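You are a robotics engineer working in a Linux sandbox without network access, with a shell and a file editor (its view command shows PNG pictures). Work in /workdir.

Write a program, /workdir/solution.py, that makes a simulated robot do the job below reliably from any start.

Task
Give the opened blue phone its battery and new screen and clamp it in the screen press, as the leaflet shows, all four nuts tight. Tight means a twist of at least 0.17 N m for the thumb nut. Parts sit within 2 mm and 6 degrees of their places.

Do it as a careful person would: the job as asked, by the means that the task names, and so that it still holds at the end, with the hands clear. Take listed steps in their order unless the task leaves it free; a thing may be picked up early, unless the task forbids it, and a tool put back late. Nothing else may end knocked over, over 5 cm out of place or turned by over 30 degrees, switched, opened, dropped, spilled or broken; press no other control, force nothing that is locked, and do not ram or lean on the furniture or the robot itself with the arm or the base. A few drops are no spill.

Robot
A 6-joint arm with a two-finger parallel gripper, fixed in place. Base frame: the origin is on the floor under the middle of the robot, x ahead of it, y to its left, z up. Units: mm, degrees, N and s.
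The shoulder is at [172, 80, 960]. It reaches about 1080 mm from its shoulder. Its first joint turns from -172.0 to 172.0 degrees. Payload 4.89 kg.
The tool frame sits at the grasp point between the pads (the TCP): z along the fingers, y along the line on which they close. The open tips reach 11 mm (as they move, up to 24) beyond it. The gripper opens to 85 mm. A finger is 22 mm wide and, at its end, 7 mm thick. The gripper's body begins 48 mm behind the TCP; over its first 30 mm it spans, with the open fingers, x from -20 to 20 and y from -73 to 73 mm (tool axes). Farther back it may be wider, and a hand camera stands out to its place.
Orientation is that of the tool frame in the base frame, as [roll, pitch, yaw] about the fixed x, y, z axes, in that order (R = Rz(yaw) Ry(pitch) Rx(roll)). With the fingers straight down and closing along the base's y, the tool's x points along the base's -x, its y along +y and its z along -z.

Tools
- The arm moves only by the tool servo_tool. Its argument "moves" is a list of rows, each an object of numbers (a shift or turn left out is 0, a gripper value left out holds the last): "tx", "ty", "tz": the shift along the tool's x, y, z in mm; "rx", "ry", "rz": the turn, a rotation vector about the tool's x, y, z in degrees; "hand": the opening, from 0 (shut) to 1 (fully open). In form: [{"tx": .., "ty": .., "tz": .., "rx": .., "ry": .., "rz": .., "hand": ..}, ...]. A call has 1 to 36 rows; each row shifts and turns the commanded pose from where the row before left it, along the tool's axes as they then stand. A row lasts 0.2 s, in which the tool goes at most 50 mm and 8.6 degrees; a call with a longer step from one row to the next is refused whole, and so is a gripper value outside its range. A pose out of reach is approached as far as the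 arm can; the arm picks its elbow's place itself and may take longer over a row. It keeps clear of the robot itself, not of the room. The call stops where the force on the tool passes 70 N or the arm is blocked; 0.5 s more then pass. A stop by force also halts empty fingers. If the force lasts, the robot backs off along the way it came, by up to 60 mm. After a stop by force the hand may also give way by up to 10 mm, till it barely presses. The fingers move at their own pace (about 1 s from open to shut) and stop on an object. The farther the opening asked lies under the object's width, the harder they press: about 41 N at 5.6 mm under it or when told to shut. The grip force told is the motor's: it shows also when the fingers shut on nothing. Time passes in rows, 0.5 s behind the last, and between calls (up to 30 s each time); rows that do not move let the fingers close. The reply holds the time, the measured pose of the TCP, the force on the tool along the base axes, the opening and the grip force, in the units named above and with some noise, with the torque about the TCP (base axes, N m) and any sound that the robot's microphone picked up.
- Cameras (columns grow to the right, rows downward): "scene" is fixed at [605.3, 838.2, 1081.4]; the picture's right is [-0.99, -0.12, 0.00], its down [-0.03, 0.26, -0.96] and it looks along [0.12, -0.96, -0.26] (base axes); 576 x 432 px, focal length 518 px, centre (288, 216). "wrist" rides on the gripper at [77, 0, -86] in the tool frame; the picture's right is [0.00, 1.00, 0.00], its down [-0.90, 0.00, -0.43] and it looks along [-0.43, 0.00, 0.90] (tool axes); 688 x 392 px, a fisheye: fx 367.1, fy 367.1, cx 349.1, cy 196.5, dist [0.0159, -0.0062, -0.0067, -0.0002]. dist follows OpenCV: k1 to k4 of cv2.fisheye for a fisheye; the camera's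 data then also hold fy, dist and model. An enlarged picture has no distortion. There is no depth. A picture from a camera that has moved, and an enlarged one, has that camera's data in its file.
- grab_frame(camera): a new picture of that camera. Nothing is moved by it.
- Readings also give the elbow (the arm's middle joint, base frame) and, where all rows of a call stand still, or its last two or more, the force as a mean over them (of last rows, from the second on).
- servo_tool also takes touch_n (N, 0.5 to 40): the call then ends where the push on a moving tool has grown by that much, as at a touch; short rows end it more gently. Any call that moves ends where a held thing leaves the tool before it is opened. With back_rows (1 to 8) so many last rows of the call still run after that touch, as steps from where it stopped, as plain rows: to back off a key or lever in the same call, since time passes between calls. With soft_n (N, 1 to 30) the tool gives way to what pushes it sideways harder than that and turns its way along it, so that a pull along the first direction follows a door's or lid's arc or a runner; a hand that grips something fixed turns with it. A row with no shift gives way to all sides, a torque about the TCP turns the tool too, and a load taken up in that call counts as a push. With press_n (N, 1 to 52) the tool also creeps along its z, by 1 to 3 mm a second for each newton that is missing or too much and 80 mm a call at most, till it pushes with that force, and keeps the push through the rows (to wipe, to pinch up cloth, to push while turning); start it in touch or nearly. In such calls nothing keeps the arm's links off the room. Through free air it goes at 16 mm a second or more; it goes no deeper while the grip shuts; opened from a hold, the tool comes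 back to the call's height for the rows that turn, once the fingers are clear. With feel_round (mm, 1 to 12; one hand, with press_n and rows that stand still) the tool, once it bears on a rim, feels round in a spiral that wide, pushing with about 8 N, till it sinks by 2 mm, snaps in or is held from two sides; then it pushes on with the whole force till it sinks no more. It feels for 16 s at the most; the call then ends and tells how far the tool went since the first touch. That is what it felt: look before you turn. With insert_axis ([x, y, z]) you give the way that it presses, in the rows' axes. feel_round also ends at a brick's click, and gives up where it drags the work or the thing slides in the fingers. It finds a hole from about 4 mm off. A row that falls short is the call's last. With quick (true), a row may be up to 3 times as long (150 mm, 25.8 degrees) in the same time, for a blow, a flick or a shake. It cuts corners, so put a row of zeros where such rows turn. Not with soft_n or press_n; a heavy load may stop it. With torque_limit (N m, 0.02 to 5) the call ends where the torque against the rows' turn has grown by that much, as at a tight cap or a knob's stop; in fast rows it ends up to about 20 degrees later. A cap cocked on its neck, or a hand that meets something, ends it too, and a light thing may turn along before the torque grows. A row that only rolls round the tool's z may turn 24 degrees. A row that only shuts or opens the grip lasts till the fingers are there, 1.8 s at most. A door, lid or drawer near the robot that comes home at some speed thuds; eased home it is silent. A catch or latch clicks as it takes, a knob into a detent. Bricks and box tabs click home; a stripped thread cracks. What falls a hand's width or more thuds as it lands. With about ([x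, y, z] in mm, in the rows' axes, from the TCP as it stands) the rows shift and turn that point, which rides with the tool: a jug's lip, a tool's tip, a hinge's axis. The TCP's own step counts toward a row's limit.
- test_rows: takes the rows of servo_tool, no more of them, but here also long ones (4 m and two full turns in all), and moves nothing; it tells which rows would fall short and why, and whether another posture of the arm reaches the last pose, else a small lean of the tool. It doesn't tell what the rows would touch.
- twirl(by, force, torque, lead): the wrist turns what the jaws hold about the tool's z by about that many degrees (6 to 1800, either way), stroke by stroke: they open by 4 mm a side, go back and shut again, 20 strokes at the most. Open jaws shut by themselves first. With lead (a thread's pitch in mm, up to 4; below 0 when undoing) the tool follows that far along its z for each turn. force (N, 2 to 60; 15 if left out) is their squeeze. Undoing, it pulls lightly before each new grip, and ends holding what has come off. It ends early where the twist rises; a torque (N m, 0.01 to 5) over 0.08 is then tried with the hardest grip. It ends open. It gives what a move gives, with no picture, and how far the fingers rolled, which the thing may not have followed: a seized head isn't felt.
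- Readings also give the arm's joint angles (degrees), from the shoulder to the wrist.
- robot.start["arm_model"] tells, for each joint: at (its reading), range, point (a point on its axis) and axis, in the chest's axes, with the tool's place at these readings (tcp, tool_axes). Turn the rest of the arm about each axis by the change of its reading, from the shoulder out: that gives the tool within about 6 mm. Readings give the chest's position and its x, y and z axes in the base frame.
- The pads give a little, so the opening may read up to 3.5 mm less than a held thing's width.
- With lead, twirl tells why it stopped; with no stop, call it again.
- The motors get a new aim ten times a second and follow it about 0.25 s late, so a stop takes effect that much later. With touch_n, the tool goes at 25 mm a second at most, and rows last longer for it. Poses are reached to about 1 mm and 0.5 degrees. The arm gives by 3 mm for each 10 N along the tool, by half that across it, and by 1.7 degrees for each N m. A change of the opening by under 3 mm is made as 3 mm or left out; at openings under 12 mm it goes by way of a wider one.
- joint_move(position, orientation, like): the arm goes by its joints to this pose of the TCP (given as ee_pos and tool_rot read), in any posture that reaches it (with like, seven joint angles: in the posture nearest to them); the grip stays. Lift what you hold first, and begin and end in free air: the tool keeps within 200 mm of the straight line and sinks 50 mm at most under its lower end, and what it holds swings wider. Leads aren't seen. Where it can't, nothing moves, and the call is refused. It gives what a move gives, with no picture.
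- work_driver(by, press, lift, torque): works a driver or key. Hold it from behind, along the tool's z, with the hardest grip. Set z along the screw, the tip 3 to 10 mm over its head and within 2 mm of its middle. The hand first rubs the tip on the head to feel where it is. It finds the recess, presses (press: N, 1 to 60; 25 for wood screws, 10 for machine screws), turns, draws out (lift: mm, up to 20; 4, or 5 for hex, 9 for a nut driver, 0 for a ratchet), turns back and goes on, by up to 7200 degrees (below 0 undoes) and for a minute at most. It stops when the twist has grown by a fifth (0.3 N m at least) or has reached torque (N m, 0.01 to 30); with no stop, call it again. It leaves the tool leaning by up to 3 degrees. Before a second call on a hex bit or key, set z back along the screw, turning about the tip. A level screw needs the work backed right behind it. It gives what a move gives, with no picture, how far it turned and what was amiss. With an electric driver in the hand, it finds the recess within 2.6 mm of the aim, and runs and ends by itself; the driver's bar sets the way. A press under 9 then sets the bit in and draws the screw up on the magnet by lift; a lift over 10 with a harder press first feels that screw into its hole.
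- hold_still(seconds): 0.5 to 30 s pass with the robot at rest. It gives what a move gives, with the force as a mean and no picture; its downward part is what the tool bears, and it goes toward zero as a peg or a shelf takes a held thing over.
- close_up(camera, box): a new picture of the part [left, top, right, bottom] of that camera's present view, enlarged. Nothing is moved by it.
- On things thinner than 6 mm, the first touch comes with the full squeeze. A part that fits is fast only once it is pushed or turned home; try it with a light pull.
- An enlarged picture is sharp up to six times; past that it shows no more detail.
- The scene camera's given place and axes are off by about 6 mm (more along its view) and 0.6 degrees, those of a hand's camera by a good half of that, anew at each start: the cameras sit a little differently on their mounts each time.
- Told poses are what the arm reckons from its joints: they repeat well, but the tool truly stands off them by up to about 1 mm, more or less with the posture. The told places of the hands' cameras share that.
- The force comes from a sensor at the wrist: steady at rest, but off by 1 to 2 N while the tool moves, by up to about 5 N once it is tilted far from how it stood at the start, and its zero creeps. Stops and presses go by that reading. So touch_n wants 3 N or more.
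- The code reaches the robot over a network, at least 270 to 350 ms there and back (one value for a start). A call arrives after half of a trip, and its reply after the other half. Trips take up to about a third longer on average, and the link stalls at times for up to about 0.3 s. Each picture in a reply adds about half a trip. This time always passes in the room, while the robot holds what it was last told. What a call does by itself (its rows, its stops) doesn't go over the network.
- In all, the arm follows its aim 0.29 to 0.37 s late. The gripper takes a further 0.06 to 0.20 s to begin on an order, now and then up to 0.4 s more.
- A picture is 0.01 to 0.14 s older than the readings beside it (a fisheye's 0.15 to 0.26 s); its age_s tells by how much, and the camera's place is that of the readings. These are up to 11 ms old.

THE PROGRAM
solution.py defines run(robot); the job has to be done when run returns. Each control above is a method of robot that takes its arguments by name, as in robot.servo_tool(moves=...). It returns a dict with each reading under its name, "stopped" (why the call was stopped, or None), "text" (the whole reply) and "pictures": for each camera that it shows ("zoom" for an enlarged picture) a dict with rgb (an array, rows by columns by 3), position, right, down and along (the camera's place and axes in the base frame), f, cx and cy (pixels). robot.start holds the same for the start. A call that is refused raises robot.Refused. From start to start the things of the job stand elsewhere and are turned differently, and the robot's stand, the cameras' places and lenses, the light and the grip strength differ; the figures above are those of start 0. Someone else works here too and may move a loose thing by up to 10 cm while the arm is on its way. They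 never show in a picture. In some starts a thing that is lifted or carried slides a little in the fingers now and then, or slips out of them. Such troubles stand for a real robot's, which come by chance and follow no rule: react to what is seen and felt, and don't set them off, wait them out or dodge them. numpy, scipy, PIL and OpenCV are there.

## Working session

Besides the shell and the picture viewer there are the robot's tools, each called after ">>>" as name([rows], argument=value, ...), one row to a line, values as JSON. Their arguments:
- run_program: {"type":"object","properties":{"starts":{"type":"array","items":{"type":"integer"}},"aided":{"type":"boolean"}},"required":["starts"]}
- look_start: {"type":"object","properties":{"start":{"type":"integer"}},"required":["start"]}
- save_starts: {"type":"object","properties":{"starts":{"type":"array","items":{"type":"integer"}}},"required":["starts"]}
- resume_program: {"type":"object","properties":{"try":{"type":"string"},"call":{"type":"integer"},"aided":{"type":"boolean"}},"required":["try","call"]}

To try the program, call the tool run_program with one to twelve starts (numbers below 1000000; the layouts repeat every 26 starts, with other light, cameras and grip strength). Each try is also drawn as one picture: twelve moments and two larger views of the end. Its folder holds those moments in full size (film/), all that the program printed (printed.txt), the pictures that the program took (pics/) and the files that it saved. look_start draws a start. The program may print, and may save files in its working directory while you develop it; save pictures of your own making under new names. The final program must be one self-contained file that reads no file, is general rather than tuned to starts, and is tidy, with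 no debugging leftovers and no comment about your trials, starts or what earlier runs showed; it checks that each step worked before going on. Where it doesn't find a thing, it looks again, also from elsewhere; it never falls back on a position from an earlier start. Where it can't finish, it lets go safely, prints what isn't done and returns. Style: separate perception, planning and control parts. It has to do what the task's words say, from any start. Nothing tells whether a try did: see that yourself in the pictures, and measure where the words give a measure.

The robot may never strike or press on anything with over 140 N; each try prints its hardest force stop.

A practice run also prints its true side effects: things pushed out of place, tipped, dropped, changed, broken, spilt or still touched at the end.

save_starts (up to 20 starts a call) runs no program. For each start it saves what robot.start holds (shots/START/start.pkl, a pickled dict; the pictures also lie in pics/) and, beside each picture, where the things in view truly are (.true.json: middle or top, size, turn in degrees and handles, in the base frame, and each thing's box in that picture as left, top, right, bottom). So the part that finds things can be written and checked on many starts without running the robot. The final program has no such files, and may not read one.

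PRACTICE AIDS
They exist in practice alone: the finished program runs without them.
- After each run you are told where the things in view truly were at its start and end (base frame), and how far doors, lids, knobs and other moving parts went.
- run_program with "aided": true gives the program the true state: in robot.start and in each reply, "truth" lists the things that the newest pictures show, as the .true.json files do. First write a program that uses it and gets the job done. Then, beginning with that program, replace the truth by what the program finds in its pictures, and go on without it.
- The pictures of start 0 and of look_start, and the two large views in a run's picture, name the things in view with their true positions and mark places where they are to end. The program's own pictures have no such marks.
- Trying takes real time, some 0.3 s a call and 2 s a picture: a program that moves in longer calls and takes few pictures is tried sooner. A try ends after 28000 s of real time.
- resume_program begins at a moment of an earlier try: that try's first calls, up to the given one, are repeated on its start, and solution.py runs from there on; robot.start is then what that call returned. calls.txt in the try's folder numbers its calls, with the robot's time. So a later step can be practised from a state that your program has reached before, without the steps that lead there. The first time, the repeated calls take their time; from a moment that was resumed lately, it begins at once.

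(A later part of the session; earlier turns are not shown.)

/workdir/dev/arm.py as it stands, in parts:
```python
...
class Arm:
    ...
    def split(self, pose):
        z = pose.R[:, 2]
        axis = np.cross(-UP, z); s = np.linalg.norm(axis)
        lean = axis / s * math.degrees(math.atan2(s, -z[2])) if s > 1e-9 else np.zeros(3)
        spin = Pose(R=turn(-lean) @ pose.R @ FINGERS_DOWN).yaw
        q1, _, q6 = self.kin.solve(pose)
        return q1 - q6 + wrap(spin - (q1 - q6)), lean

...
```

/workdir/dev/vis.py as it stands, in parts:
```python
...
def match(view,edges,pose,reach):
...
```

```bash
cd /workdir && ls runs/036_start91; cat dev/debug.py; for f in runs/036_start91/*.txt; do echo $f; wc -l $f; done; cut -c1-230 runs/036_start91/log.txt 2>/dev/null | head -170
```

```text
calls.txt
film
film.png
fits.pkl
log.txt
pics
printed.txt
solution.py
start.pkl
v001.jpg
v001.pkl
v002.jpg
v002.pkl
v003.jpg
v003.pkl
v004.jpg
v004.pkl
v005.jpg
v005.pkl
v006.jpg
v006.pkl
v007.jpg
v007.pkl
v008.jpg
v008.pkl
v009.jpg
v009.pkl
v010.jpg
v010.pkl
v011.jpg
v011.pkl
v012.jpg
v012.pkl
v013.jpg
v013.pkl
v014.jpg
v014.pkl
v015.jpg
v015.pkl
v016.jpg
v016.pkl
v017.jpg
v017.pkl
v018.jpg
v018.pkl
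v019.jpg
v019.pkl
v020.jpg
v020.pkl
v021.jpg
v021.pkl
v022.jpg
v022.pkl
v023.jpg
v023.pkl
v024.jpg
v024.pkl

import pickle, time
np.set_printoptions(suppress=True, precision=2, linewidth=200)
Pose.__repr__ = lambda s: f"<{s.p[0]:.2f} {s.p[1]:.2f} {s.p[2]:.2f} r {turn_of(s.R)[0]:.1f} {turn_of(s.R)[1]:.1f} yaw {s.yaw:.2f}>"
DBG = dict(n=0, arm=None, fits=[])
def log(*a):
    print(f"[{DBG.get('clock', 0):.0f}s]" if DBG['arm'] else '', *[round(float(x), 2) if isinstance(x, (float, np.floating)) else x for x in a], flush=True)
_init = Arm.__init__
def _arm_init(self, robot): _init(self, robot); DBG['arm'] = self
Arm.__init__ = _arm_init
_look = Eye.look
def _eye_look(self, *a, **k):
    v = _look(self, *a, **k); DBG['n'] += 1; v.n = DBG['n']; v.canvas = v.rgb[:, :, ::-1].copy()
    pickle.dump(dict(jpg=cv2.imencode('.jpg', v.canvas, [1, 97])[1], f=v.f, cx=v.centre[0], cy=v.centre[1], dist=v.dist, tool=(v.tool.p, v.tool.R), mount=(v.mount.p, v.mount.R), opening=v.opening), open(f'v{v.n:03d}.pkl', 'wb'))
    return v
Eye.look = _eye_look
_fit = fit
def fit(view, kind, pose, others, *a, **k):
    p, q = _fit(view, kind, pose, others, *a, **k)
    if hasattr(view, 'n'):
        col = (255, 0, 255) if kind is BASE else (0, 255, 0) if q > .4 else (0, 0, 255)
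        for u in view.project(p(visible_edges(view, kind, p, others)[:, :3])): cv2.circle(view.canvas, tuple(np.rint(u * 16).astype(int)), 14, col, -1, cv2.LINE_AA, 4)
        cv2.putText(view.canvas, str(view.n), (5, 22), 0, .7, (0, 255, 255), 2)
        cv2.imwrite(f'v{view.n:03d}.jpg', view.canvas)
        pickle.dump((view.n, kind.name, (pose.p, pose.R), (others.centres, others.axes, others.halves), a, k, (p.p, p.R), q), open('fits.pkl', 'ab'))
        DBG['last'] = view.n
    return p, q
_log = log
def log(*a): _log(*(((f"v{DBG.get('last')}",) if a[0] == 'see' else ()) + a))
import sys
sys.stdout = open('log.txt', 'w')
_run = run
def run(robot):
    pickle.dump({k: v for k, v in robot.start.items()}, open('start.pkl', 'wb')); t0 = time.time()
    try: _run(robot); DBG['arm'] and log('END real', time.time() - t0, 'cpu', time.process_time(), 'at', time.strftime('%H:%M:%S'))
    except Exception:
        import traceback; traceback.print_exc(file=sys.stdout); sys.stdout.flush(); print('CRASH', traceback.format_exc()[-300:], file=sys.stderr)
_note = Arm.note
def _arm_note(self, reply):
    r = _note(self, reply); DBG['clock'] = reply.get('clock', 0)
    known = ('clock', 'ee_pos', 'tool_rot', 'contact_force', 'mean force', 'ft_torque', 'grip_width', 'gripper_force', 'joint', 'elbow', 'chest', 'truth', 'fingers rolled', 'strokes')
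    extra = [l for l in reply.get('text', '').split('\n') if l.strip() and not l.startswith(known)]
    if extra and DBG['arm']: log('  !', ' | '.join(extra)[:300])
    return r
Arm.note = _arm_note
_jinit = Job.__init__
def _job_init(self, robot): _jinit(self, robot); DBG['job'] = self
Job.__init__ = _job_init
_eview = Eye.view
def _eye_view(self, picture):
    return _eview(self, picture)
class _Spy:
    def __init__(self, robot): self._r = robot
    def __getattr__(self, name):
        a = getattr(self._r, name)
        if name not in ('close_up', 'grab_frame'): return a
        def call(**k):
            r = a(**k); DBG['truth'] = r.get('truth'); return r
        return call
_init2 = Arm.__init__
def _arm_init2(self, robot): _init2(self, _Spy(robot))
Arm.__init__ = _arm_init2
_locate = Lookout.locate
def _lk_locate(self, kind, point, radius, thing=None):
    n0 = DBG['n']; r = _locate(self, kind, point, radius, thing); sc = self.scene
    T = [t for t in DBG.get('truth') or [] if t['name'] == kind.name]
    best = r[0][2](kind.centre)
    t = min(T, key=lambda t: length(np.array(t['centre']) - best), default=None)
    log(f"  views {n0 + 1}-{DBG['n']} best {r[0][0]:.2f} at", best, round(r[0][2].tilt), 'truth', t and (t['centre'], t['tilt'], f"err {length((np.array(t['centre']) - best)[:2]):.0f}"))
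    pickle.dump(dict(views=(n0 + 1, DBG['n']), kind=kind.name, point=point, radius=radius, mat=sc.mat, truth=DBG.get('truth'), guess=thing and (thing.pose.p, thing.pose.R),
                     found=[(s, p.p, p.R) for s, _, p in r], scene=dump_scene(sc, thing)), open(f'loc{n0 + 1:03d}.pkl', 'wb'))
    return r
Lookout.locate = _lk_locate
def dump_scene(sc, thing=None):
    b = lambda B: (B.centres, B.axes, B.halves)
    return dict(things=[(t.kind.name, t.pose.p, t.pose.R, t.fitted, t.score, t.steady, t is thing) for t in sc.things], outline=sc.outline, board=b(sc.board), taken=b(sc.taken), tried=[(p.p, p.R) for p in sc.tried])
_plan_rescue = plan_rescue
def plan_rescue(scene, reach, thing):
    pickle.dump(dump_scene(scene, thing), open(f"plan{DBG['n']:03d}.pkl", 'wb')); t0 = time.process_time()
    r = _plan_rescue(scene, reach, thing); log('  planned', DBG['n'], r is not None, time.process_time() - t0); return r
runs/036_start91/calls.txt
836 runs/036_start91/calls.txt
runs/036_start91/log.txt
147 runs/036_start91/log.txt
runs/036_start91/printed.txt
7 runs/036_start91/printed.txt
[1351s]   ! 2.04 times; it has an f, cx and cy of its own
[1353s] v1 see press base <809.22 -215.02 755.84 r 0.0 0.0 yaw 66.60> 0.97 <0.46 -0.30 -0.16 r 0.0 0.0 yaw -0.09>
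[1355s] WATCH first <809.43 -214.91 755.86 r 0.0 0.0 yaw 66.60> stop [-0.8   0.1   0.75] -0.8 0.75 stop [-0.36  0.74  0.69] 0.8 0.83 late [0.24 0.39 0.62] -0.4 0.96 [(806.0, 76), (806.0, -19), (806.0, -2), (806.0, -59)] [772.0, 77
[1379s] WATCH still <809.32 -214.95 755.84 r 0.0 0.0 yaw 66.55> stop [-1.55  0.44  2.01] -1.0 0.70 stop [-1.58 -0.42  3.29] 0.9 0.62 late [-0.05  0.16  0.5 ] -0.6 0.95 [(806.0, 78), (806.0, -30), (806.0, 13), (806.0, -69)] [774.0,
[1387s]    grip [-1.1  0.4  0.6] [0.1 0.7 2.5] 23.0 30.3 <-0.00 0.00 0.10 r 0.0 0.1 yaw -0.00>
[1389s]   turn 18.0 0.17 [ 0.8 -2.1  0.3]
[1390s]   turn 5.0 -0.02 [-1.3  3.3  6.7]
[1391s]   turn 5.0 0.19 [-2.8  0.3  4.7]
[1393s]   turn 4.0 -0.02 [-2.9  3.3  4.3]
[1395s]   turn 4.0 0.21 [-0.6  1.9 -1.1]
[1395s] turned 36.0 0.21 29.9
[1401s] WATCH [ 798. -161.] <808.46 -213.78 755.72 r 0.0 0.0 yaw 67.11> stop [-1.37  0.61  1.67] -0.9 0.72 stop [-1.4   0.44  3.44] 1.2 0.58 late [-0.09  0.03  0.45] -0.7 0.95 [(806.0, 79), (806.0, -20), (806.0, 19), (806.0, -68)]
[1410s]    grip [-1.1  0.1  0.3] [-1.4  0.5  0.3] 23.0 29.9 <-0.05 0.09 -0.20 r -0.0 0.0 yaw -0.50>
[1411s]   turn 18.0 0.02 [-0.4 -0.2  0.4]
[1412s]   turn 17.5 0.03 [ 1.3 -2.6  0.3]
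[1412s] turned 35.5 0.03 29.4
[1417s] WATCH [ 820. -268.] <808.57 -213.84 755.73 r 0.0 0.0 yaw 67.07> stop [-1.58  0.65  0.68] -0.6 0.71 stop [-1.79  0.22  3.86] 1.4 0.52 late [-0.18  0.38  0.53] -0.8 0.96 [(806.0, 44), (806.0, -35), (806.0, 28), (806.0, -67)]
[1425s]    grip [-1.4  0.5  0.1] [-5.3  1.7  6.4] 24.1 29.6 <0.09 0.05 0.70 r -0.1 0.7 yaw -0.10>
[1426s]   turn 18.0 -0.02 [-3.  -0.2  3. ]
[1428s]   turn 18.0 0.06 [-5.4  1.9 12.2]
[1428s] turned 36.0 0.06 29.8
[1433s] WATCH [ 762. -243.] <806.51 -213.88 755.68 r 0.0 0.0 yaw 65.99> stop [-1.13  0.6   0.45] -0.5 0.75 stop [-1.4  -1.03  1.06] 0.4 0.55 late [-0.3   0.45  0.61] -0.7 0.95 [(806.0, 45), (806.0, -39), (806.0, 34), (806.0, -66)]
[1442s]    grip [-0.3  0.1  0.6] [-0.4  0.   0.3] 24.1 29.8 <-0.04 -0.28 -0.10 r 0.1 -0.5 yaw -0.00>
[1443s]   turn 18.0 0.01 [-0.7  0.1  0. ]
[1444s]   turn 18.0 0.03 [-0.1  0.4  0.3]
[1444s] turned 36.0 0.03 29.8
[1449s] WATCH [ 854. -186.] <806.38 -214.02 755.71 r 0.0 0.0 yaw 66.00> stop [-1.61  0.89  2.28] -0.9 0.71 stop [-1.61 -0.63  3.12] 0.6 0.54 late [-0.41  0.4   0.57] -0.8 0.96 [(806.0, 50), (806.0, -35), (806.0, 16), (806.0, -69)]
[1452s] v8 see press base <806.34 -213.98 755.70 r 0.0 0.0 yaw 65.99> 0.98 <0.02 0.05 -0.01 r 0.0 0.0 yaw -0.01>
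[1460s]    grip [-1.1  0.5  0.7] [ 3.  -0.3 -0.6] 24.1 30.0 <-0.04 -0.28 -0.00 r -0.0 -0.0 yaw 0.10>
[1461s]   turn 4.0 -0.07 [-1.4 -0.5  1. ]
[1462s]   turn 4.0 -0.02 [-5.4  1.8 12.5]
[1464s]   turn 4.0 -0.02 [2.6 0.7 0.1]
[1465s]   turn 4.0 0.12 [-4.6  2.2  9.6]
[1466s]   turn 4.0 0.12 [ 3.   0.3 -0.9]
[1467s]   turn 4.0 0.02 [-1.4  1.  -0.2]
[1469s]   turn 4.0 0.07 [-1.2  1.6  2.2]
[1470s]   turn 4.0 0.08 [-2.4  3.8  6.3]
[1471s]   turn 4.0 0.06 [ 2.2  0.1 -7.7]
[1471s] turned 36.0 0.12 29.4
[1477s] WATCH [ 795. -160.] <806.40 -213.12 755.75 r 0.0 0.0 yaw 65.79> stop [ 2.41 -1.5  -2.18] -0.8 0.29 stop [-1.68 -1.21  0.48] 0.4 0.45 late [-0.64  0.28  0.56] -0.8 0.96 [(806.0, 50), (806.0, -25), (806.0, 27), (806.0, -93)]
[1485s]    grip [-0.8  0.5  0.4] [-0.8  0.6  0.6] 23.8 29.6 <-0.22 -0.02 -0.20 r -0.0 0.5 yaw 0.00>
[1487s]   turn 16.67 0.03 [-0.7 -0.3  0.6]
[1488s]   turn 16.67 0.07 [-2.   0.3  1.4]
[1488s] turned 33.33 0.07 29.8
[1493s] WATCH [ 817. -267.] <806.47 -212.80 755.81 r 0.0 0.0 yaw 65.80> stop [ 1.9  -1.44 -1.17] 0.5 0.29 stop [-2.35 -0.47  0.25] -1.4 0.40 late [-0.67  0.06  0.57] -0.8 0.96 [(806.0, 36), (806.0, -36), (806.0, 28), (806.0, -101)
[1501s]    grip [-0.5  0.2  0.4] [-6.6  2.8 15.3] 23.0 30.1 <0.22 0.01 0.80 r -0.0 0.2 yaw -0.50>
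[1503s]   turn 14.17 0.08 [ 1.3 -1.7 -4.1]
[1504s]   turn 12.5 -0.04 [-0.1 -2.1 -4.5]
[1505s]   turn 12.5 0.17 [-0.4 -1.8 -6.4]
[1505s] turned 39.17 0.17 29.6
[1511s] WATCH [ 759. -241.] <803.82 -213.16 755.85 r 0.0 0.0 yaw 64.53> stop [ 1.46  2.17 -2.02] 0.1 0.29 stop [-1.73 -1.08  0.73] 0.1 0.51 late [-0.37 -0.    0.71] -0.6 0.95 [(806.0, 42), (806.0, -41), (806.0, 44), (806.0, -97)] 
[1519s]    grip [-1.1  0.1 -0.1] [-2.4  1.9  0.5] 23.8 29.7 <-0.02 0.36 -0.10 r -0.1 0.0 yaw -0.00>
[1521s]   turn 16.67 0.04 [-0.5 -0.2  0.2]
[1522s]   turn 15.83 0.03 [-0.6 -0.8  0.6]
[1523s]   turn 15.83 0.04 [-1.4 -1.2  1.2]
[1523s] turned 48.33 0.04 29.6
[1528s] WATCH [ 852. -186.] <804.05 -213.39 755.80 r 0.0 0.0 yaw 64.50> stop [ 0.99 -1.63 -1.92] -0.8 0.29 stop [-2.12 -1.16  0.85] -0.8 0.38 late [-0.68  0.02  0.67] -0.5 0.95 [(806.0, 42), (806.0, -40), (806.0, 0), (806.0, -82)]
[1531s] v13 see press base <803.82 -213.19 755.82 r 0.0 0.0 yaw 64.54> 0.97 <0.08 0.29 0.02 r 0.0 0.0 yaw 0.03>
[1539s]    grip [-1.1  0.   0.3] [-0.7  0.4  0.2] 23.8 29.8 <-0.08 0.44 -0.00 r -0.1 -0.0 yaw -0.20>
[1540s]   turn 9.17 -0.05 [ 0.2 -1.1  0. ]
[1541s]   turn 9.17 0.01 [ 0.3 -0.7  0. ]
[1543s]   turn 9.17 0.0 [ 2.4 -2.1 -7.1]
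[1544s]   turn 9.17 0.19 [ 3.6  0.5 -5.9]
[1544s] turned 36.67 0.19 29.6
[1550s] WATCH [ 794. -159.] <804.09 -212.47 755.77 r 0.0 0.0 yaw 64.48> stop [-1.97  0.69  2.51] -0.7 0.66 stop [-2.04 -1.05  3.36] 1.1 0.64 late [-0.56  0.15  0.71] -0.4 0.96 [(806.0, 46), (806.0, -18), (806.0, 7), (806.0, -105)]
[1558s]    grip [-0.8 -0.3  0.4] [-0.3 -0.8  0.5] 23.0 29.4 <0.05 -0.09 -0.00 r 0.0 0.0 yaw 0.00>
[1559s]   turn 13.33 0.02 [-0.7 -0.6  0.5]
[1560s]   turn 13.33 0.03 [-1.2  1.3  1.3]
[1562s]   turn 13.33 0.04 [ 1.  -0.6  0. ]
[1563s]   turn 13.33 -0.11 [-1.4 -2.2  4. ]
[1563s] turned 53.33 0.04 29.8
[1568s] WATCH [ 814. -267.] <803.70 -212.31 755.81 r 0.0 0.0 yaw 64.49> stop [-1.95  0.64  1.08] -0.4 0.68 stop [-2.93 -1.29  0.74] 1.3 0.60 late [-0.34 -0.3   0.56] -0.5 0.96 [(806.0, 30), (806.0, -32), (806.0, 23), (806.0, -75)]
[1576s]    grip [-0.7  0.1  0. ] [-0.8 -0.2  0.7] 23.8 29.9 <0.19 -0.12 -0.00 r -0.1 -0.1 yaw -0.60>
[1578s]   turn 5.0 0.25 [-0.9 -0.7  0.2]
[1578s] turned 5.0 0.25 29.8
[1583s] WATCH [ 755. -239.] <803.66 -211.96 755.71 r 0.0 0.0 yaw 64.29> stop [-2.07  0.65  1.93] -0.4 0.65 stop [-2.16 -0.53  1.19] -1.3 0.39 late [-0.52 -0.43  0.48] -0.5 0.94 [(806.0, 34), (806.0, -38), (806.0, 24), (806.0, -81)
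[1592s]    grip [-0.9  0.3  0.2] [-0.1 -0.8  2.3] 23.0 30.0 <-0.04 -0.28 -0.30 r 0.1 -0.5 yaw -0.10>
[1593s]   turn 15.83 0.32 [-1.1 -0.5  0.8]
[1593s] turned 15.83 0.32 29.6
[1598s] WATCH [ 852. -185.] <804.14 -212.47 755.66 r 0.0 0.0 yaw 64.25> stop [-1.85  0.6   1.97] -0.3 0.65 stop [-1.82 -1.1   0.8 ] 0.1 0.39 late [-0.53  0.08  0.73] -0.5 0.95 [(806.0, 34), (806.0, -38), (806.0, 11), (806.0, -81)]
[1601s] v18 see press base <803.85 -212.28 755.74 r 0.0 0.0 yaw 64.31> 0.97 <0.04 0.35 0.08 r 0.0 0.0 yaw 0.06>
[1609s]    grip [-0.8  0.5  0.2] [-1.1  0.7  1.2] 24.1 29.5 <-0.06 0.08 -0.20 r -0.1 0.0 yaw -0.00>
[1611s]   turn 4.0 0.16 [-0.9 -0.2  0.2]
[1612s]   turn 4.0 0.1 [-0.6 -0.3  0.3]
[1613s]   turn 4.0 0.16 [-0.6 -0.1  0.2]
[1614s]   turn 4.0 0.3 [-0.6  0.1 -0.3]
[1614s] turned 16.0 0.3 30.0
[1620s] WATCH [ 795. -158.] <803.45 -211.99 755.63 r 0.0 0.0 yaw 64.31> stop [-2.08  0.66  1.93] -0.4 0.67 stop [-2.74 -1.22  0.56] 1.5 0.53 late [-0.51 -0.36  0.49] -0.6 0.95 [(806.0, 34), (806.0, -38), (806.0, 11), (806.0, -81)]
[1628s]    grip [-1.3  0.4  0.1] [-0.6 -1.4  0.3] 24.1 29.5 <0.07 -0.31 0.10 r 0.6 0.0 yaw 0.00>
[1629s]   turn 15.83 0.11 [ 1.2 -3.3  0.2]
[1631s]   turn 10.0 0.14 [ 0.6 -3.3  0.1]
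[1632s]   turn 7.5 0.07 [ 0.3 -3.  -0.3]
[1633s]   turn 7.5 0.16 [-1.8 -3.3 -0.3]
[1634s]   turn 5.83 0.08 [ 0.9 -2.3  0.1]
[1636s]   turn 5.83 0.26 [ 0.1 -3.6  0.2]
[1636s] turned 52.5 0.26 30.0
[1640s] WATCH [ 813. -266.] <803.52 -211.71 755.77 r 0.0 0.0 yaw 64.27> stop [-2.19  0.74  2.02] -0.5 0.65 stop [-2.05 -1.22  0.43] 1.3 0.46 late [-0.57 -0.32  0.68] -0.6 0.95 [(806.0, 3), (806.0, -29), (806.0, 25), (806.0, -74)] 
[1649s]    grip [-1.5  0.3  0. ] [ 0.3 -2.5  1.2] 24.1 29.3 <-0.01 -1.17 -0.50 r 0.1 -0.1 yaw -0.10>
[1650s]   turn 4.0 0.07 [-0.5 -2.3  1.8]
[1651s]   turn 4.0 0.12 [ 1.3 -1.7  0.2]
[1652s]   turn 4.0 0.25 [ 0.4 -3.4 -0.1]
[1652s] turned 12.0 0.25 29.7
[1658s] WATCH [ 755. -238.] <803.70 -212.09 755.78 r 0.0 0.0 yaw 64.22> stop [-1.88  0.68  1.97] -0.5 0.66 stop [-2.32 -0.58  0.81] -1.6 0.40 late [-0.58  0.1   0.83] -0.5 0.95 [(806.0, 19), (806.0, -24), (806.0, 50), (806.0, -62)
[1666s]    grip [-1.   0.2  0.4] [-1.   0.   0.9] 23.0 30.1 <0.12 -0.16 -0.10 r 0.0 0.0 yaw 0.00>
[1667s]   turn 4.0 0.08 [-1.7 -0.2  1.9]
[1669s]   turn 4.0 0.04 [-2.2  0.   1.6]
[1670s]   turn 4.0 0.07 [-1.1  0.6  0.2]
[1671s]   turn 4.0 -0.01 [-0.3  0.1  0.3]
[1672s]   turn 4.0 0.08 [-1.  -0.1  0. ]
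[1674s]   turn 4.0 0.06 [-1.5  1.2  0.3]
[1675s]   turn 4.0 0.1 [-1.2  0.  -0.1]
[1676s]   turn 4.0 0.11 [-1.5 -0.7 -0.2]
[1677s]   turn 4.0 0.13 [-1.8 -0.3  0.8]
[1677s] turned 36.0 0.13 29.8
[1682s] WATCH [ 852. -185.] <804.06 -211.99 755.72 r 0.0 0.0 yaw 64.23> stop [-1.86  0.73  1.83] -0.6 0.66 stop [-2.25 -0.85  1.17] -1.1 0.41 late [-0.6   0.15  0.71] -0.5 0.96 [(806.0, 51), (806.0, -2), (806.0, 19), (806.0, -40)]
[1685s] v23 see press base <804.03 -212.08 755.67 r 0.0 0.0 yaw 64.23> 0.95 <-0.10 -0.01 -0.04 r 0.0 0.0 yaw 0.00>
[1693s]    grip [-1.4  0.4  0.6] [-2.3  1.5  0.5] 23.0 30.0 <0.13 0.48 -0.10 r -0.1 0.0 yaw 0.00>
[1694s]   turn 4.0 0.17 [-1.2  0.2  0.4]
[1696s]   turn 4.0 0.2 [-0.8  0.   0.3]
[1697s]   turn 4.0 0.12 [-0.4 -0.7  0.4]
[1698s]   turn 4.0 0.17 [-1.1  0.2  0.8]
[1699s]   turn 4.0 0.16 [-0.6 -0.6  0.1]
[1701s]   turn 4.0 0.15 [-0.5 -0.2  0.4]
[1702s]   turn 4.0 0.17 [-1.3  0.1  0.6]
[1703s]   turn 4.0 0.03 [-0.2  0.2 -0.1]
[1704s]   turn 4.0 0.04 [-0.2 -2.8  1.1]
[1704s] turned 36.0 0.2 30.3
[1710s] WATCH [ 795. -158.] <803.92 -212.18 755.55 r 0.0 0.0 yaw 64.23> stop [-1.59  0.71  1.93] -0.6 0.67 stop [-2.07 -1.13  0.88] -0.2 0.41 late [-0.6   0.16  0.63] -0.5 0.96 [(806.0, 56), (806.0, 16), (806.0, 46), (806.0, -52)]
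Traceback (most recent call last):
  File "solution.py", line 2337, in run
    try: _run(robot); DBG['arm'] and log('END real', time.time() - t0, 'cpu', time.process_time(), 'at', time.strftime('%H:%M:%S'))
         ~~~~^^^^^^^
  File "solution.py", line 2302, in run
    Job(robot).run()
    ~~~~~~~~~~~~~~^^
  File "solution.py", line 2290, in run
    twist = self.work()
  File "solution.py", line 2259, in work
    return min(self.hands.tighten())
               ~~~~~~~~~~~~~~~~~~^^
  File "solution.py", line 2091, in tighten
    twists, angles = np.array([self.turn_nut(nut, wanted, twist, min(wanted, np.median(twists)))
                               ~~~~~~~~~~~~~^^^^^^^^^^^^^^^^^^^^^^^^^^^^^^^^^^^^^^^^^^^^^^^^^^^^
  File "solution.py", line 2408, in _tn
    if DBG['w'] > 18: raise SystemError('enough')
                      ^^^^^^^^^^^^^^^^^^^^^^^^^^^
SystemError: enough
```

```bash
cd /workdir && for d in runs/031_start* runs/029_start*; do echo "== $d"; grep -h "turned" $d/log.txt 2>/dev/null | awk '{printf "%s/%s ", $(NF-2), substr($(NF-1),1,5); if (NR%4==0) printf "| "} END {print " grip", $NF}'; done | cut -c1-1200
```

```text
== runs/031_start27
 grip 
== runs/031_start30
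 grip 
== runs/031_start35
 grip 
== runs/031_start39
 grip 
== runs/031_start42
 grip 
== runs/031_start45
 grip 
== runs/031_start46
 grip 
== runs/031_start49
 grip 
== runs/031_start51
 grip 
== runs/031_start64
 grip 
== runs/031_start66
 grip 
== runs/031_start70
 grip 
== runs/029_start29
 grip 
== runs/029_start31
 grip 
== runs/029_start36
 grip 
== runs/029_start65
 grip 
== runs/029_start67
 grip 
== runs/029_start68
 grip 
== runs/029_start69
 grip 
== runs/029_start71
 grip 
== runs/029_start72
 grip 
== runs/029_start73
 grip 
== runs/029_start75
 grip 
== runs/029_start77
 grip 
```

```bash
cd /workdir && for d in runs/0[23]*; do if [ -f $d/log.txt ] && grep -q "turned" $d/log.txt; then echo "== $d"; grep -h "\] turned" $d/log.txt | awk '{printf "%d/%s ", $(NF-2), substr($(NF-1),1,5); if (NR%4==0) printf "| "} END {print " grip", $NF}'; fi; done | cut -c1-900 | tail -90
```

```text
== runs/023_start26
-2/0.1] 0/-0.4] 1/-0.5] 0/0.4] | 0/0.9] 0/1.3] 0/] 0/0.9] | 0/0.8] 0/-0.1] 0/] 0/0.8] | 0/1.6] 0/0.4] 1/] 1/] | 0/0.2] 0/-0.1] 1/] 0/-0.1] |  grip 35.0
== runs/023_start41
0/-0.4] 0/1.1] 0/0.6] 0/0.7] | 0/1.1] 0/0.5] -1/0.5] 0/0.9] | 0/0.9] 0/0.8] 0/0.7] 0/1.4] | 0/] 0/0.8] 0/0.4] 0/1.2] | 0/1.3] 0/0.4] 0/1.2] -1/0.7] |  grip 33.2
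== runs/024_start32
34/0.03 36/0.01 35/0.04 34/0.03 | 41/0.11 33/0.13 45/0.09 36/0.19 | 33/0.24 16/0.23 33/0.24 20/0.31 | 4/0.26 28/0.32 4/0.27 16/0.23 | 20/0.24 24/0.29 36/0.18 28/0.27 | 8/0.28 32/0.26 4/0.24 24/0.34 | 8/0.33 24/0.25 4/0.24 4/0.26 | 8/0.33 28/0.3 4/0.31 24/0.25 |  grip 32.4
== runs/024_start33
36/0.03 35/0.02 35/0.02 35/0.03 | 41/0.08 40/0.1 33/0.05 39/0.16 | 36/0.21 32/0.28 34/0.19 20/0.26 | 12/0.23 4/0.3 24/0.26 24/0.24 | 20/0.23 4/0.25 24/0.23 4/0.25 | 32/0.26 12/0.28 4/0.24 28/0.28 |  grip 35.0
== runs/024_start34
34/0.03 34/0.04 36/0.02 35/0.05 | 43/0.07 44/0.11 45/0.14 39/0.19 | 33/0.21 33/0.22 34/0.16 28/0.24 | 8/0.24 36/0.22 35/0.21 36/0.23 | 36/0.22 4/0.25 20/0.26 36/0.22 | 36/0.2 36/0.22 20/0.24 36/0.23 | 36/0.23 8/0.23 36/0.22 8/0.25 | 20/0.25 8/0.25 24/0.27 36/0.21 | 20/0.22 8/0.27 24/0.26 8/0.25 | 36/0.17 8/0.26 24/0.22 8/0.24 | 20/0.24 8/0.23 24/0.22 8/0.22 | 20/0.26 8/0.22 4/0.2 8/0.25 | 20/0.21 12/0.2 28/0.25 8/0.2 |  grip 23.2
== runs/024_start37
35/0.02 35/0.02 33/0.04 33/0.07 | 41/0.11 34/0.1 42/0.1 40/0.1 | 26/0.25 35/0.27 18/0.28 18/0.24 | 4/0.27 12/0.24 16/0.33 4/0.3 | 4/0.24 12/0.23 16/0.27 4/0.25 |  grip 44.4
== runs/024_start40
36/0.01 33/0.04 35/0.03 33/0.04 | 33/0.04 39/0.11 44/0.11 43/0.09 | 35/0.24 26/0.26 34/0.25 31/0.25 | 8/0.25 4/0.24 8/0.25 4/0.27 |  grip 30.8
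== runs/024_start43
36/0.03 34/0.03 35/0.02 35/0.02 | 33/0.03 33/0.03 35/0.03 37/0.16 | 30/0.23 33/0.04 36/0.18 11/0.25 | 4/0.24 33/0.17 12/0.27 28/0.31 | 4/0.24 19/0.24 20/0.27 4/0.29 | 8/0.34 20/0.24 20/0.25 4/0.26 | 8/0.26 4/0.25 20/0.26 4/0.24 |  grip 33.9
== runs/024_start47
34/0.03 34/0.03 35/0.02 36/0.01 | 45/0.08 33/0.02 42/0.1 36/0.02 | 35/0.2 34/0.03 14/0.25 47/0.1 | 36/0.19 33/0.04 36/0.22 34/0.23 | 4/0.31 46/0.06 24/0.27 4/0.31 | 4/0.24 42/0.04 24/0.25 4/0.28 | 4/0.27 42/0.07 28/0.24 36/0.27 | 8/0.27 40/0.04 28/0.29 4/0.26 | 8/0.31 36/0.08 28/0.26 36/0.19 | 8/0.29 40/0.08 8/0.22 4/0.24 | 8/0.23 39/0.09 4/0.27 4/0.26 | 8/0.22 35/0.1 4/0.27 4/0.25 | 8/0.23 33/0.07 4/0.27 4/0.23 | 8/0.23 40/0.1 4/0.27 4/0.24 | 8/0.23 36/0.12 4/0.28 4/0.25 | 8/0.23 35/0.15 4/0.28 4/0.25 | 8/0.21 24/0.29 4/0.26 4/0.24 | 8/0.19 4/0.21 4/0.26 4/0.25 |  grip 31.6
== runs/024_start48
35/0.02 34/0.05 36/0.02 36/0.01 | 45/0.08 39/0.14 34/0.12 33/0.14 | 25/0.26 11/0.29 26/0.3 33/0.21 | 36/0.22 16/0.24 28/0.25 4/0.28 | 8/0.25 16/0.26 4/0.3 4/0.27 | 16/0.28 20/0.31 8/0.24 4/0.25 | 16/0.26 20/0.3 4/0.28 4/0.25 |  grip 31.1
== runs/028_start52
36/0.02 35/0.02 35/0.04 35/0.05 | 45/0.08 35/0.06 40/0.15 34/0.16 | 24/0.25 34/0.17 21/0.24 27/0.23 | 24/0.26 14/0.23 24/0.23 4/0.23 | 28/0.32 16/0.23 28/0.25 4/0.31 | 28/0.28 16/0.28 4/0.25 4/0.27 |  grip 32.2
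== runs/028_start53
36/0.01 33/0.04 36/0.02 35/0.03 | 43/0.12 42/0.12 34/0.04 33/0.06 | 9/0.24 26/0.27 15/0.25 36/0.29 | 12/0.27 8/0.26 12/0.3 12/0.24 | 16/0.26 8/0.31 12/0.26 16/0.35 |  grip 38.3
== runs/028_start54
33/0.04 35/0.03 35/0.03 35/0.03 | 47/0.09 46/0.16 43/0.07 43/0.1 | 35/0.25 33/0.2 36/0.19 35/0.21 | 36/0.21 36/0.22 4/0.27 20/0.23 | 28/0.23 24/0.23 4/0.26 28/0.28 | 28/0.29 32/0.24 4/0.23 28/0.29 | 4/0.24 4/0.23 4/0.26 28/0.3 |  grip 33.1
== runs/028_start55
33/0.04 34/0.03 34/0.03 35/0.04 | 39/0.14 33/0.05 44/0.12 40/0.14 | 34/0.26 39/0.18 35/0.25 23/0.27 | 4/0.24 16/0.25 12/0.26 24/0.26 | 8/0.27 20/0.23 12/0.26 28/0.3 | 36/0.22 20/0.27 12/0.25 28/0.29 | 12/0.24 20/0.28 36/0.22 28/0.24 | 12/0.25 20/0.24 16/0.24 32/0.29 | 12/0.25 20/0.23 16/0.21 4/0.22 | 12/0.23 24/0.21 16/0.27 4/0.28 |  grip 23.6
== runs/028_start56
34/0.03 34/0.06 35/0.03 35/0.03 | 43/0.12 39/0.09 45/0.11 33/0.06 | 35/0.22 35/0.15 36/0.22 37/0.16 | 36/0.21 34/0.22 36/0.21 34/0.2 | 8/0.24 36/0.21 36/0.21 40/0.19 | 36/0.21 8/0.24 36/0.2 4/0.24 | 40/0.24 8/0.23 36/0.22 4/0.24 | 36/0.2 36/0.22 40/0.21 36/0.21 | 12/0.21 36/0.18 12/0.22 8/0.23 | 12/0.23 12/0.24 12/0.21 8/0.24 | 12/0.22 36/0.18 36/0.2 8/0.23 | 12/0.21 12/0.21 16/0.25 8/0.23 | 36/0.18 36/0.19 16/0.22 8/0.21 | 12/0.25 12/0.21 20/0.2 8/0.22 | 36/0.19 16/0.2 16/0.23 36/0.19 | 16/0.21 36/0.19 16/0.22 12/0.22 | 16/0.19 12/0.2 16/0.24 8/0.19 | 16/0.23 12/0.21 16/0.24 12/0.2 | 16/0.22 12/0.19 16/0.22 12/0.22 |  grip 21.2
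== runs/028_start57
34/0.05 34/0.06 36/0.01 35/0.05 | 40/0.1 34/0.18 33/0.07 41/0.16 | 36/0.24 28/0.25 25/0.27 27/0.27 | 8/0.26 8/0.24 36/0.23 4/0.23 | 12/0.27 12/0.27 4/0.28 32/0.28 |  grip 30.2
== runs/028_start58
35/0.02 34/0.03 34/0.04 34/0.05 | 43/0.08 35/0.18 44/0.12 43/0.21 | 16/0.26 8/0.24 14/0.23 24/0.31 | 4/0.24 12/0.25 24/0.24 4/0.27 | 24/0.26 16/0.24 4/0.32 4/0.25 |  grip 44.5
== runs/028_start59
46/0.06 34/0.04 34/0.03 34/0.07 | 39/0.12 45/0.15 43/0.11 40/0.12 | 9/0.29 20/0.28 30/0.23 9/0.27 | 8/0.27 20/0.25 4/0.3 8/0.26 | 12/0.23 4/0.24 4/0.41 8/0.25 |  grip 33.8
== runs/028_start60
35/0.03 33/0.04 36/0.02 34/0.04 | 45/0.07 35/0.19 34/0.12 40/0.11 | 33/0.3 12/0.24 22/0.24 18/0.24 | 4/0.24 20/0.31 28/0.25 24/0.28 | 4/0.26 20/0.27 4/0.31 4/0.26 |  grip 32.9
== runs/028_start61
33/0.05 34/0.04 33/0.04 33/0.04 | 40/0.11 44/0.08 41/0.18 45/0.14 | 29/0.28 25/0.23 24/0.26 26/0.24 | 4/0.29 32/0.27 32/0.33 28/0.29 | 4/0.3 4/0.29 4/0.26 28/0.34 |  grip 30.0
== runs/028_start62
34/0.05 33/0.04 35/0.03 36/0.03 | 45/0.02 40/0.13 43/0.2 33/0.1 | 17/0.27 16/0.25 24/0.26 18/0.24 | 4/0.27 20/0.33 4/0.27 4/0.25 | 24/0.29 4/0.27 4/0.27 8/0.24 |  grip 37.4
== runs/028_start63
35/0.03 36/0.01 36/0.03 34/0.04 | 41/0.14 40/0.18 43/0.16 44/0.13 | 23/0.29 8/0.24 11/0.24 16/0.24 | 4/0.34 4/0.24 16/0.34 20/0.28 | 4/0.37 8/0.24 16/0.25 4/0.29 |  grip 44.0
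== runs/036_start91
36/0.21 35/0.03 36/0.06 36/0.03 | 36/0.12 33/0.07 39/0.17 48/0.04 | 36/0.19 53/0.04 5/0.25 15/0.32 | 16/0.3 52/0.26 12/0.25 36/0.13 | 36/0.2  grip 30.3
```

```bash
cd /workdir && python - <<'E'
import re
for run in ('034_start91','034_start92','034_start90'):
    L=[l.split() for l in open(f'runs/{run}/calls.txt') if re.match(r'\d+ ',l)]
    T=[(int(a[0]),float(a[1]),a[3]) for a in L]
    idx=[i for i,t in enumerate(T) if t[2]!='servo_tool']
    print(run)
    for a,b in zip(idx[-14:],idx[-13:]+[len(T)]):
        print(T[a][0],T[a][1],b-a,' '.join(f'{T[i+1][1]-T[i][1]:.1f}' for i in range(a,b-1)))
E
cat runs/034_start91/printed.txt; ls runs/034_start91/pics | tail -24
```

```text
034_start91
431 997.5 4 2.9 1.6 3.8
435 1006.1 2 2.2
437 1008.7 33 1.9 1.9 1.8 2.0 2.6 1.9 4.1 1.6 4.7 1.6 4.1 1.6 4.3 1.6 4.1 1.6 4.1 1.5 4.0 1.6 4.3 1.5 4.0 1.6 4.3 1.4 3.8 1.5 4.2 1.6 1.9 2.0
470 1093.8 2 6.3
472 1100.5 30 3.9 2.1 1.6 1.2 1.2 1.5 1.4 2.2 2.0 1.7 1.2 1.3 1.6 1.5 2.4 2.1 1.6 1.3 1.2 1.4 1.5 2.6 2.0 1.7 1.3 1.3 1.6 1.5 2.0
502 1150.8 33 4.1 2.1 1.6 1.3 1.2 1.3 1.6 1.5 2.5 2.0 1.6 1.3 1.2 1.3 1.6 1.5 2.6 2.1 1.6 1.2 1.3 1.2 1.4 1.4 2.9 2.0 1.6 1.3 1.2 1.5 1.4 2.1
535 1205.6 41 3.9 2.0 1.7 1.3 1.2 1.2 1.7 1.4 2.1 2.1 1.8 1.2 1.3 1.2 1.4 1.2 1.6 1.5 2.4 2.1 1.7 1.2 1.2 1.3 1.2 1.3 1.2 1.2 1.5 1.4 2.6 2.1 1.6 1.2 1.2 1.3 1.2 1.5 1.4 1.9
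576 1269.5 54 4.1 2.1 1.6 1.2 1.3 1.3 1.3 1.3 1.2 1.3 1.3 1.2 1.6 1.4 2.3 2.1 1.6 1.2 1.2 1.3 1.2 1.3 1.2 1.3 1.2 1.2 1.7 1.4 2.5 2.0 1.6 1.3 1.2 1.3 1.2 1.3 1.2 1.3 1.3 1.2 1.2 1.7 1.4 2.6 2.1 1.7 1.3 1.2 1.3 1.2 1.8 1.5 2.0
630 1350.7 45 4.1 2.0 1.7 1.2 1.2 1.3 1.2 1.5 1.9 1.4 2.3 2.0 1.9 1.3 1.2 1.3 1.2 1.4 1.2 1.2 1.3 1.3 1.4 1.5 2.5 2.0 1.7 1.2 1.3 1.3 1.3 1.8 1.5 2.9 2.0 1.7 1.2 1.2 1.3 1.2 1.3 1.5 1.4 2.0
675 1421.4 41 4.1 2.1 1.6 1.2 1.3 1.3 1.2 1.3 2.5 1.4 2.3 2.0 1.6 1.3 1.2 1.3 1.6 2.4 1.5 3.1 2.0 1.7 1.2 1.4 1.3 1.3 1.2 1.2 1.5 1.4 2.7 2.1 1.6 1.3 1.2 1.6 1.2 2.1 1.4 1.9
716 1489.4 38 4.1 2.0 1.7 1.2 1.3 1.4 1.2 1.7 1.5 2.2 2.1 1.6 1.3 1.2 1.2 1.3 2.3 1.4 2.9 2.1 1.6 1.3 1.2 1.3 1.2 1.9 1.4 2.7 2.0 1.6 1.2 1.4 1.2 1.3 2.0 1.5 1.9
754 1552.1 43 4.4 2.0 1.7 1.2 1.2 1.3 1.2 1.3 2.1 1.5 2.2 2.1 1.7 1.2 1.2 1.2 1.3 1.3 1.6 1.2 1.6 1.5 2.4 2.0 1.6 1.3 1.2 1.4 1.5 1.4 1.9 1.4 2.7 2.1 1.6 1.2 1.3 1.2 1.5 1.6 1.4 1.9
797 1621.1 29 4.1 2.0 1.6 2.2 1.2 1.3 2.8 1.5 2.0 2.1 1.6 1.2 1.7 1.4 1.9 2.0 1.8 1.3 1.2 1.4 1.5 2.0 2.0 1.6 1.3 1.6 1.5 2.6
826 1671.9 30 4.2 2.0 1.6 1.4 1.2 1.5 1.4 2.1 2.0 1.7 1.2 1.2 1.7 1.4 1.9 2.0 1.8 1.3 1.2 1.6 1.4 2.2 2.1 1.8 1.3 1.6 1.5 1.8 2.3
034_start92
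410 989.9 3 1.7 5.3
413 997.2 3 4.4 3.7
416 1005.6 4 2.9 1.8 3.0
420 1013.7 6 4.5 2.4 1.5 1.8 2.3
426 1026.6 3 2.9 3.6
429 1033.5 4 2.9 1.6 3.5
433 1041.8 2 2.3
435 1044.5 33 1.9 1.9 1.9 1.8 2.7 2.3 4.0 1.7 4.3 2.1 4.1 1.7 4.2 2.1 4.1 1.7 4.0 1.5 4.1 1.7 4.2 2.2 4.0 1.5 4.0 1.5 3.8 1.7 3.8 1.4 1.9 2.1
468 1130.8 2 6.4
470 1137.5 30 4.1 2.2 1.7 1.3 1.4 1.4 1.5 2.4 2.1 1.7 1.3 1.4 1.4 1.5 2.3 2.0 1.8 1.3 1.3 1.5 1.5 2.4 2.0 1.7 1.3 1.3 1.5 1.5 1.9
500 1188.6 33 4.2 2.1 1.7 1.2 1.3 1.2 1.7 1.5 2.6 2.0 1.7 1.2 1.3 1.7 1.5 2.2 2.2 1.8 1.3 1.3 1.3 1.5 1.4 2.5 2.1 1.9 1.4 1.3 1.3 1.5 1.4 2.0
533 1244.2 35 4.0 2.0 1.8 1.4 1.6 1.5 1.9 2.2 1.8 1.5 1.3 1.2 1.3 1.7 1.5 2.0 2.1 1.6 1.3 1.2 1.2 1.3 1.3 1.5 1.5 2.0 2.1 1.7 1.4 1.2 1.4 1.8 1.4 2.4
568 1301.7 41 4.1 2.1 1.9 1.3 1.2 1.3 1.6 1.5 1.8 2.1 1.7 1.2 1.3 1.3 1.2 1.8 1.4 1.9 2.1 1.7 1.2 1.3 1.4 1.3 1.3 1.3 1.2 2.1 1.5 2.2 2.1 1.8 1.3 1.3 1.3 1.2 1.4 1.6 1.5 2.3
609 1367.2 39 4.1 2.2 1.6 1.3 1.2 1.3 1.3 1.5 1.7 2.1 2.0 1.7 1.3 1.3 1.3 1.2 1.3 1.7 1.5 1.9 2.1 1.9 1.2 1.5 1.4 1.9 2.1 1.7 1.3 1.3 1.3 1.2 1.2 1.5 1.4 1.6 1.9 2.3
034_start90
416 926.4 4 2.8 1.5 3.4
420 934.4 2 2.1
422 936.8 34 1.8 1.8 1.9 1.7 1.8 2.6 1.8 4.0 1.6 3.9 2.1 4.0 1.8 4.1 2.1 3.9 1.8 4.2 1.6 3.9 1.6 5.6 1.3 4.0 1.8 4.1 1.4 3.8 1.8 3.7 1.6 1.8 1.9
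456 1024.0 2 6.0
458 1030.3 30 4.0 2.0 1.6 1.2 1.1 1.6 1.4 2.6 2.0 1.5 1.2 1.2 1.3 1.4 2.2 1.9 1.7 1.2 1.2 1.6 1.3 2.6 2.0 1.5 1.2 1.2 1.3 1.4 2.0
488 1079.0 34 4.0 2.0 1.6 1.2 1.2 1.2 1.5 1.4 2.6 2.0 1.5 1.2 1.2 1.2 1.4 1.3 2.4 2.0 1.6 1.1 1.2 1.2 1.5 1.4 2.8 2.0 1.5 1.2 1.1 1.2 1.4 1.4 1.8
522 1132.6 39 4.1 1.9 1.6 1.2 1.2 1.6 1.4 2.2 2.0 1.6 1.1 1.2 1.2 1.2 1.2 1.2 1.3 1.4 2.2 2.0 1.6 1.2 1.3 1.2 1.2 1.6 1.4 2.6 2.0 1.5 1.2 1.2 1.2 1.2 1.1 1.8 1.4 1.9
561 1192.4 50 4.0 2.0 1.6 1.2 1.2 1.2 1.2 1.1 1.2 1.2 1.2 1.2 1.8 1.3 2.6 2.1 1.5 1.2 1.2 1.2 1.2 1.2 1.1 1.2 1.2 1.1 1.4 1.4 2.2 1.9 1.6 1.3 1.1 1.3 1.2 1.2 1.1 1.2 1.2 1.2 1.6 1.4 2.6 2.0 1.6 1.2 1.4 1.3 2.8
611 1266.1 58 4.1 2.0 1.5 1.2 1.2 1.1 1.2 1.1 1.2 1.2 1.1 1.2 1.4 1.4 2.5 2.0 1.6 1.2 1.2 1.1 1.2 1.2 1.2 1.3 1.2 1.2 1.4 1.4 2.2 1.9 1.6 1.3 1.2 1.1 1.2 1.2 1.2 1.2 1.1 1.2 1.4 1.3 2.6 2.1 1.6 1.2 1.2 1.1 1.2 1.2 1.2 1.2 1.2 1.2 1.4 1.3 2.0
669 1347.8 44 4.0 2.0 1.5 1.2 1.6 1.4 2.0 1.9 1.6 1.2 1.1 1.2 1.2 1.2 1.2 1.2 1.2 1.5 1.5 2.1 2.0 1.6 1.3 1.3 1.2 1.2 1.2 1.1 1.2 1.2 1.2 1.2 1.2 1.4 1.4 2.8 2.0 1.5 1.2 1.2 1.5 1.4 2.6
713 1413.8 43 4.1 2.0 1.6 1.1 1.2 1.2 1.2 1.1 1.2 1.3 1.2 1.2 1.3 1.4 2.6 1.9 1.6 1.2 1.4 1.4 1.8 2.0 1.5 1.2 1.2 1.1 1.2 1.2 1.2 1.2 1.2 1.2 1.5 1.5 2.6 1.9 1.6 1.2 1.2 1.4 1.3 2.6
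756 1478.1 38 4.1 1.9 1.6 1.2 1.3 1.4 2.0 2.0 1.5 1.2 1.2 1.2 1.2 1.1 1.2 1.2 1.2 1.2 1.5 1.4 2.2 1.9 1.6 1.3 1.2 1.1 1.2 1.4 1.3 2.0 2.0 2.0 1.1 1.2 1.6 1.4 2.6
794 1536.1 30 4.0 2.0 1.6 1.2 2.0 1.4 2.0 2.0 1.6 1.2 1.6 1.3 1.8 2.0 1.6 1.1 1.2 1.2 1.2 1.7 1.4 2.0 2.0 1.6 1.2 1.2 1.6 1.4 2.6
824 1585.1 31 4.0 2.0 1.5 1.2 1.4 1.3 2.0 2.0 1.6 1.1 1.4 1.4 1.8 1.9 1.6 1.2 1.2 1.2 1.1 1.6 1.4 1.9 2.0 1.6 1.4 1.2 1.8 1.8 1.8 2.1
The phone is clamped in the press, with at least 0.21 N m on each nut.
488_zoom.json
488_zoom.png
523_zoom.json
523_zoom.png
525_zoom.json
525_zoom.png
555_zoom.json
555_zoom.png
589_zoom.json
589_zoom.png
631_zoom.json
631_zoom.png
687_zoom.json
687_zoom.png
733_zoom.json
733_zoom.png
774_zoom.json
774_zoom.png
813_zoom.json
813_zoom.png
857_zoom.json
857_zoom.png
887_zoom.json
887_zoom.png
```

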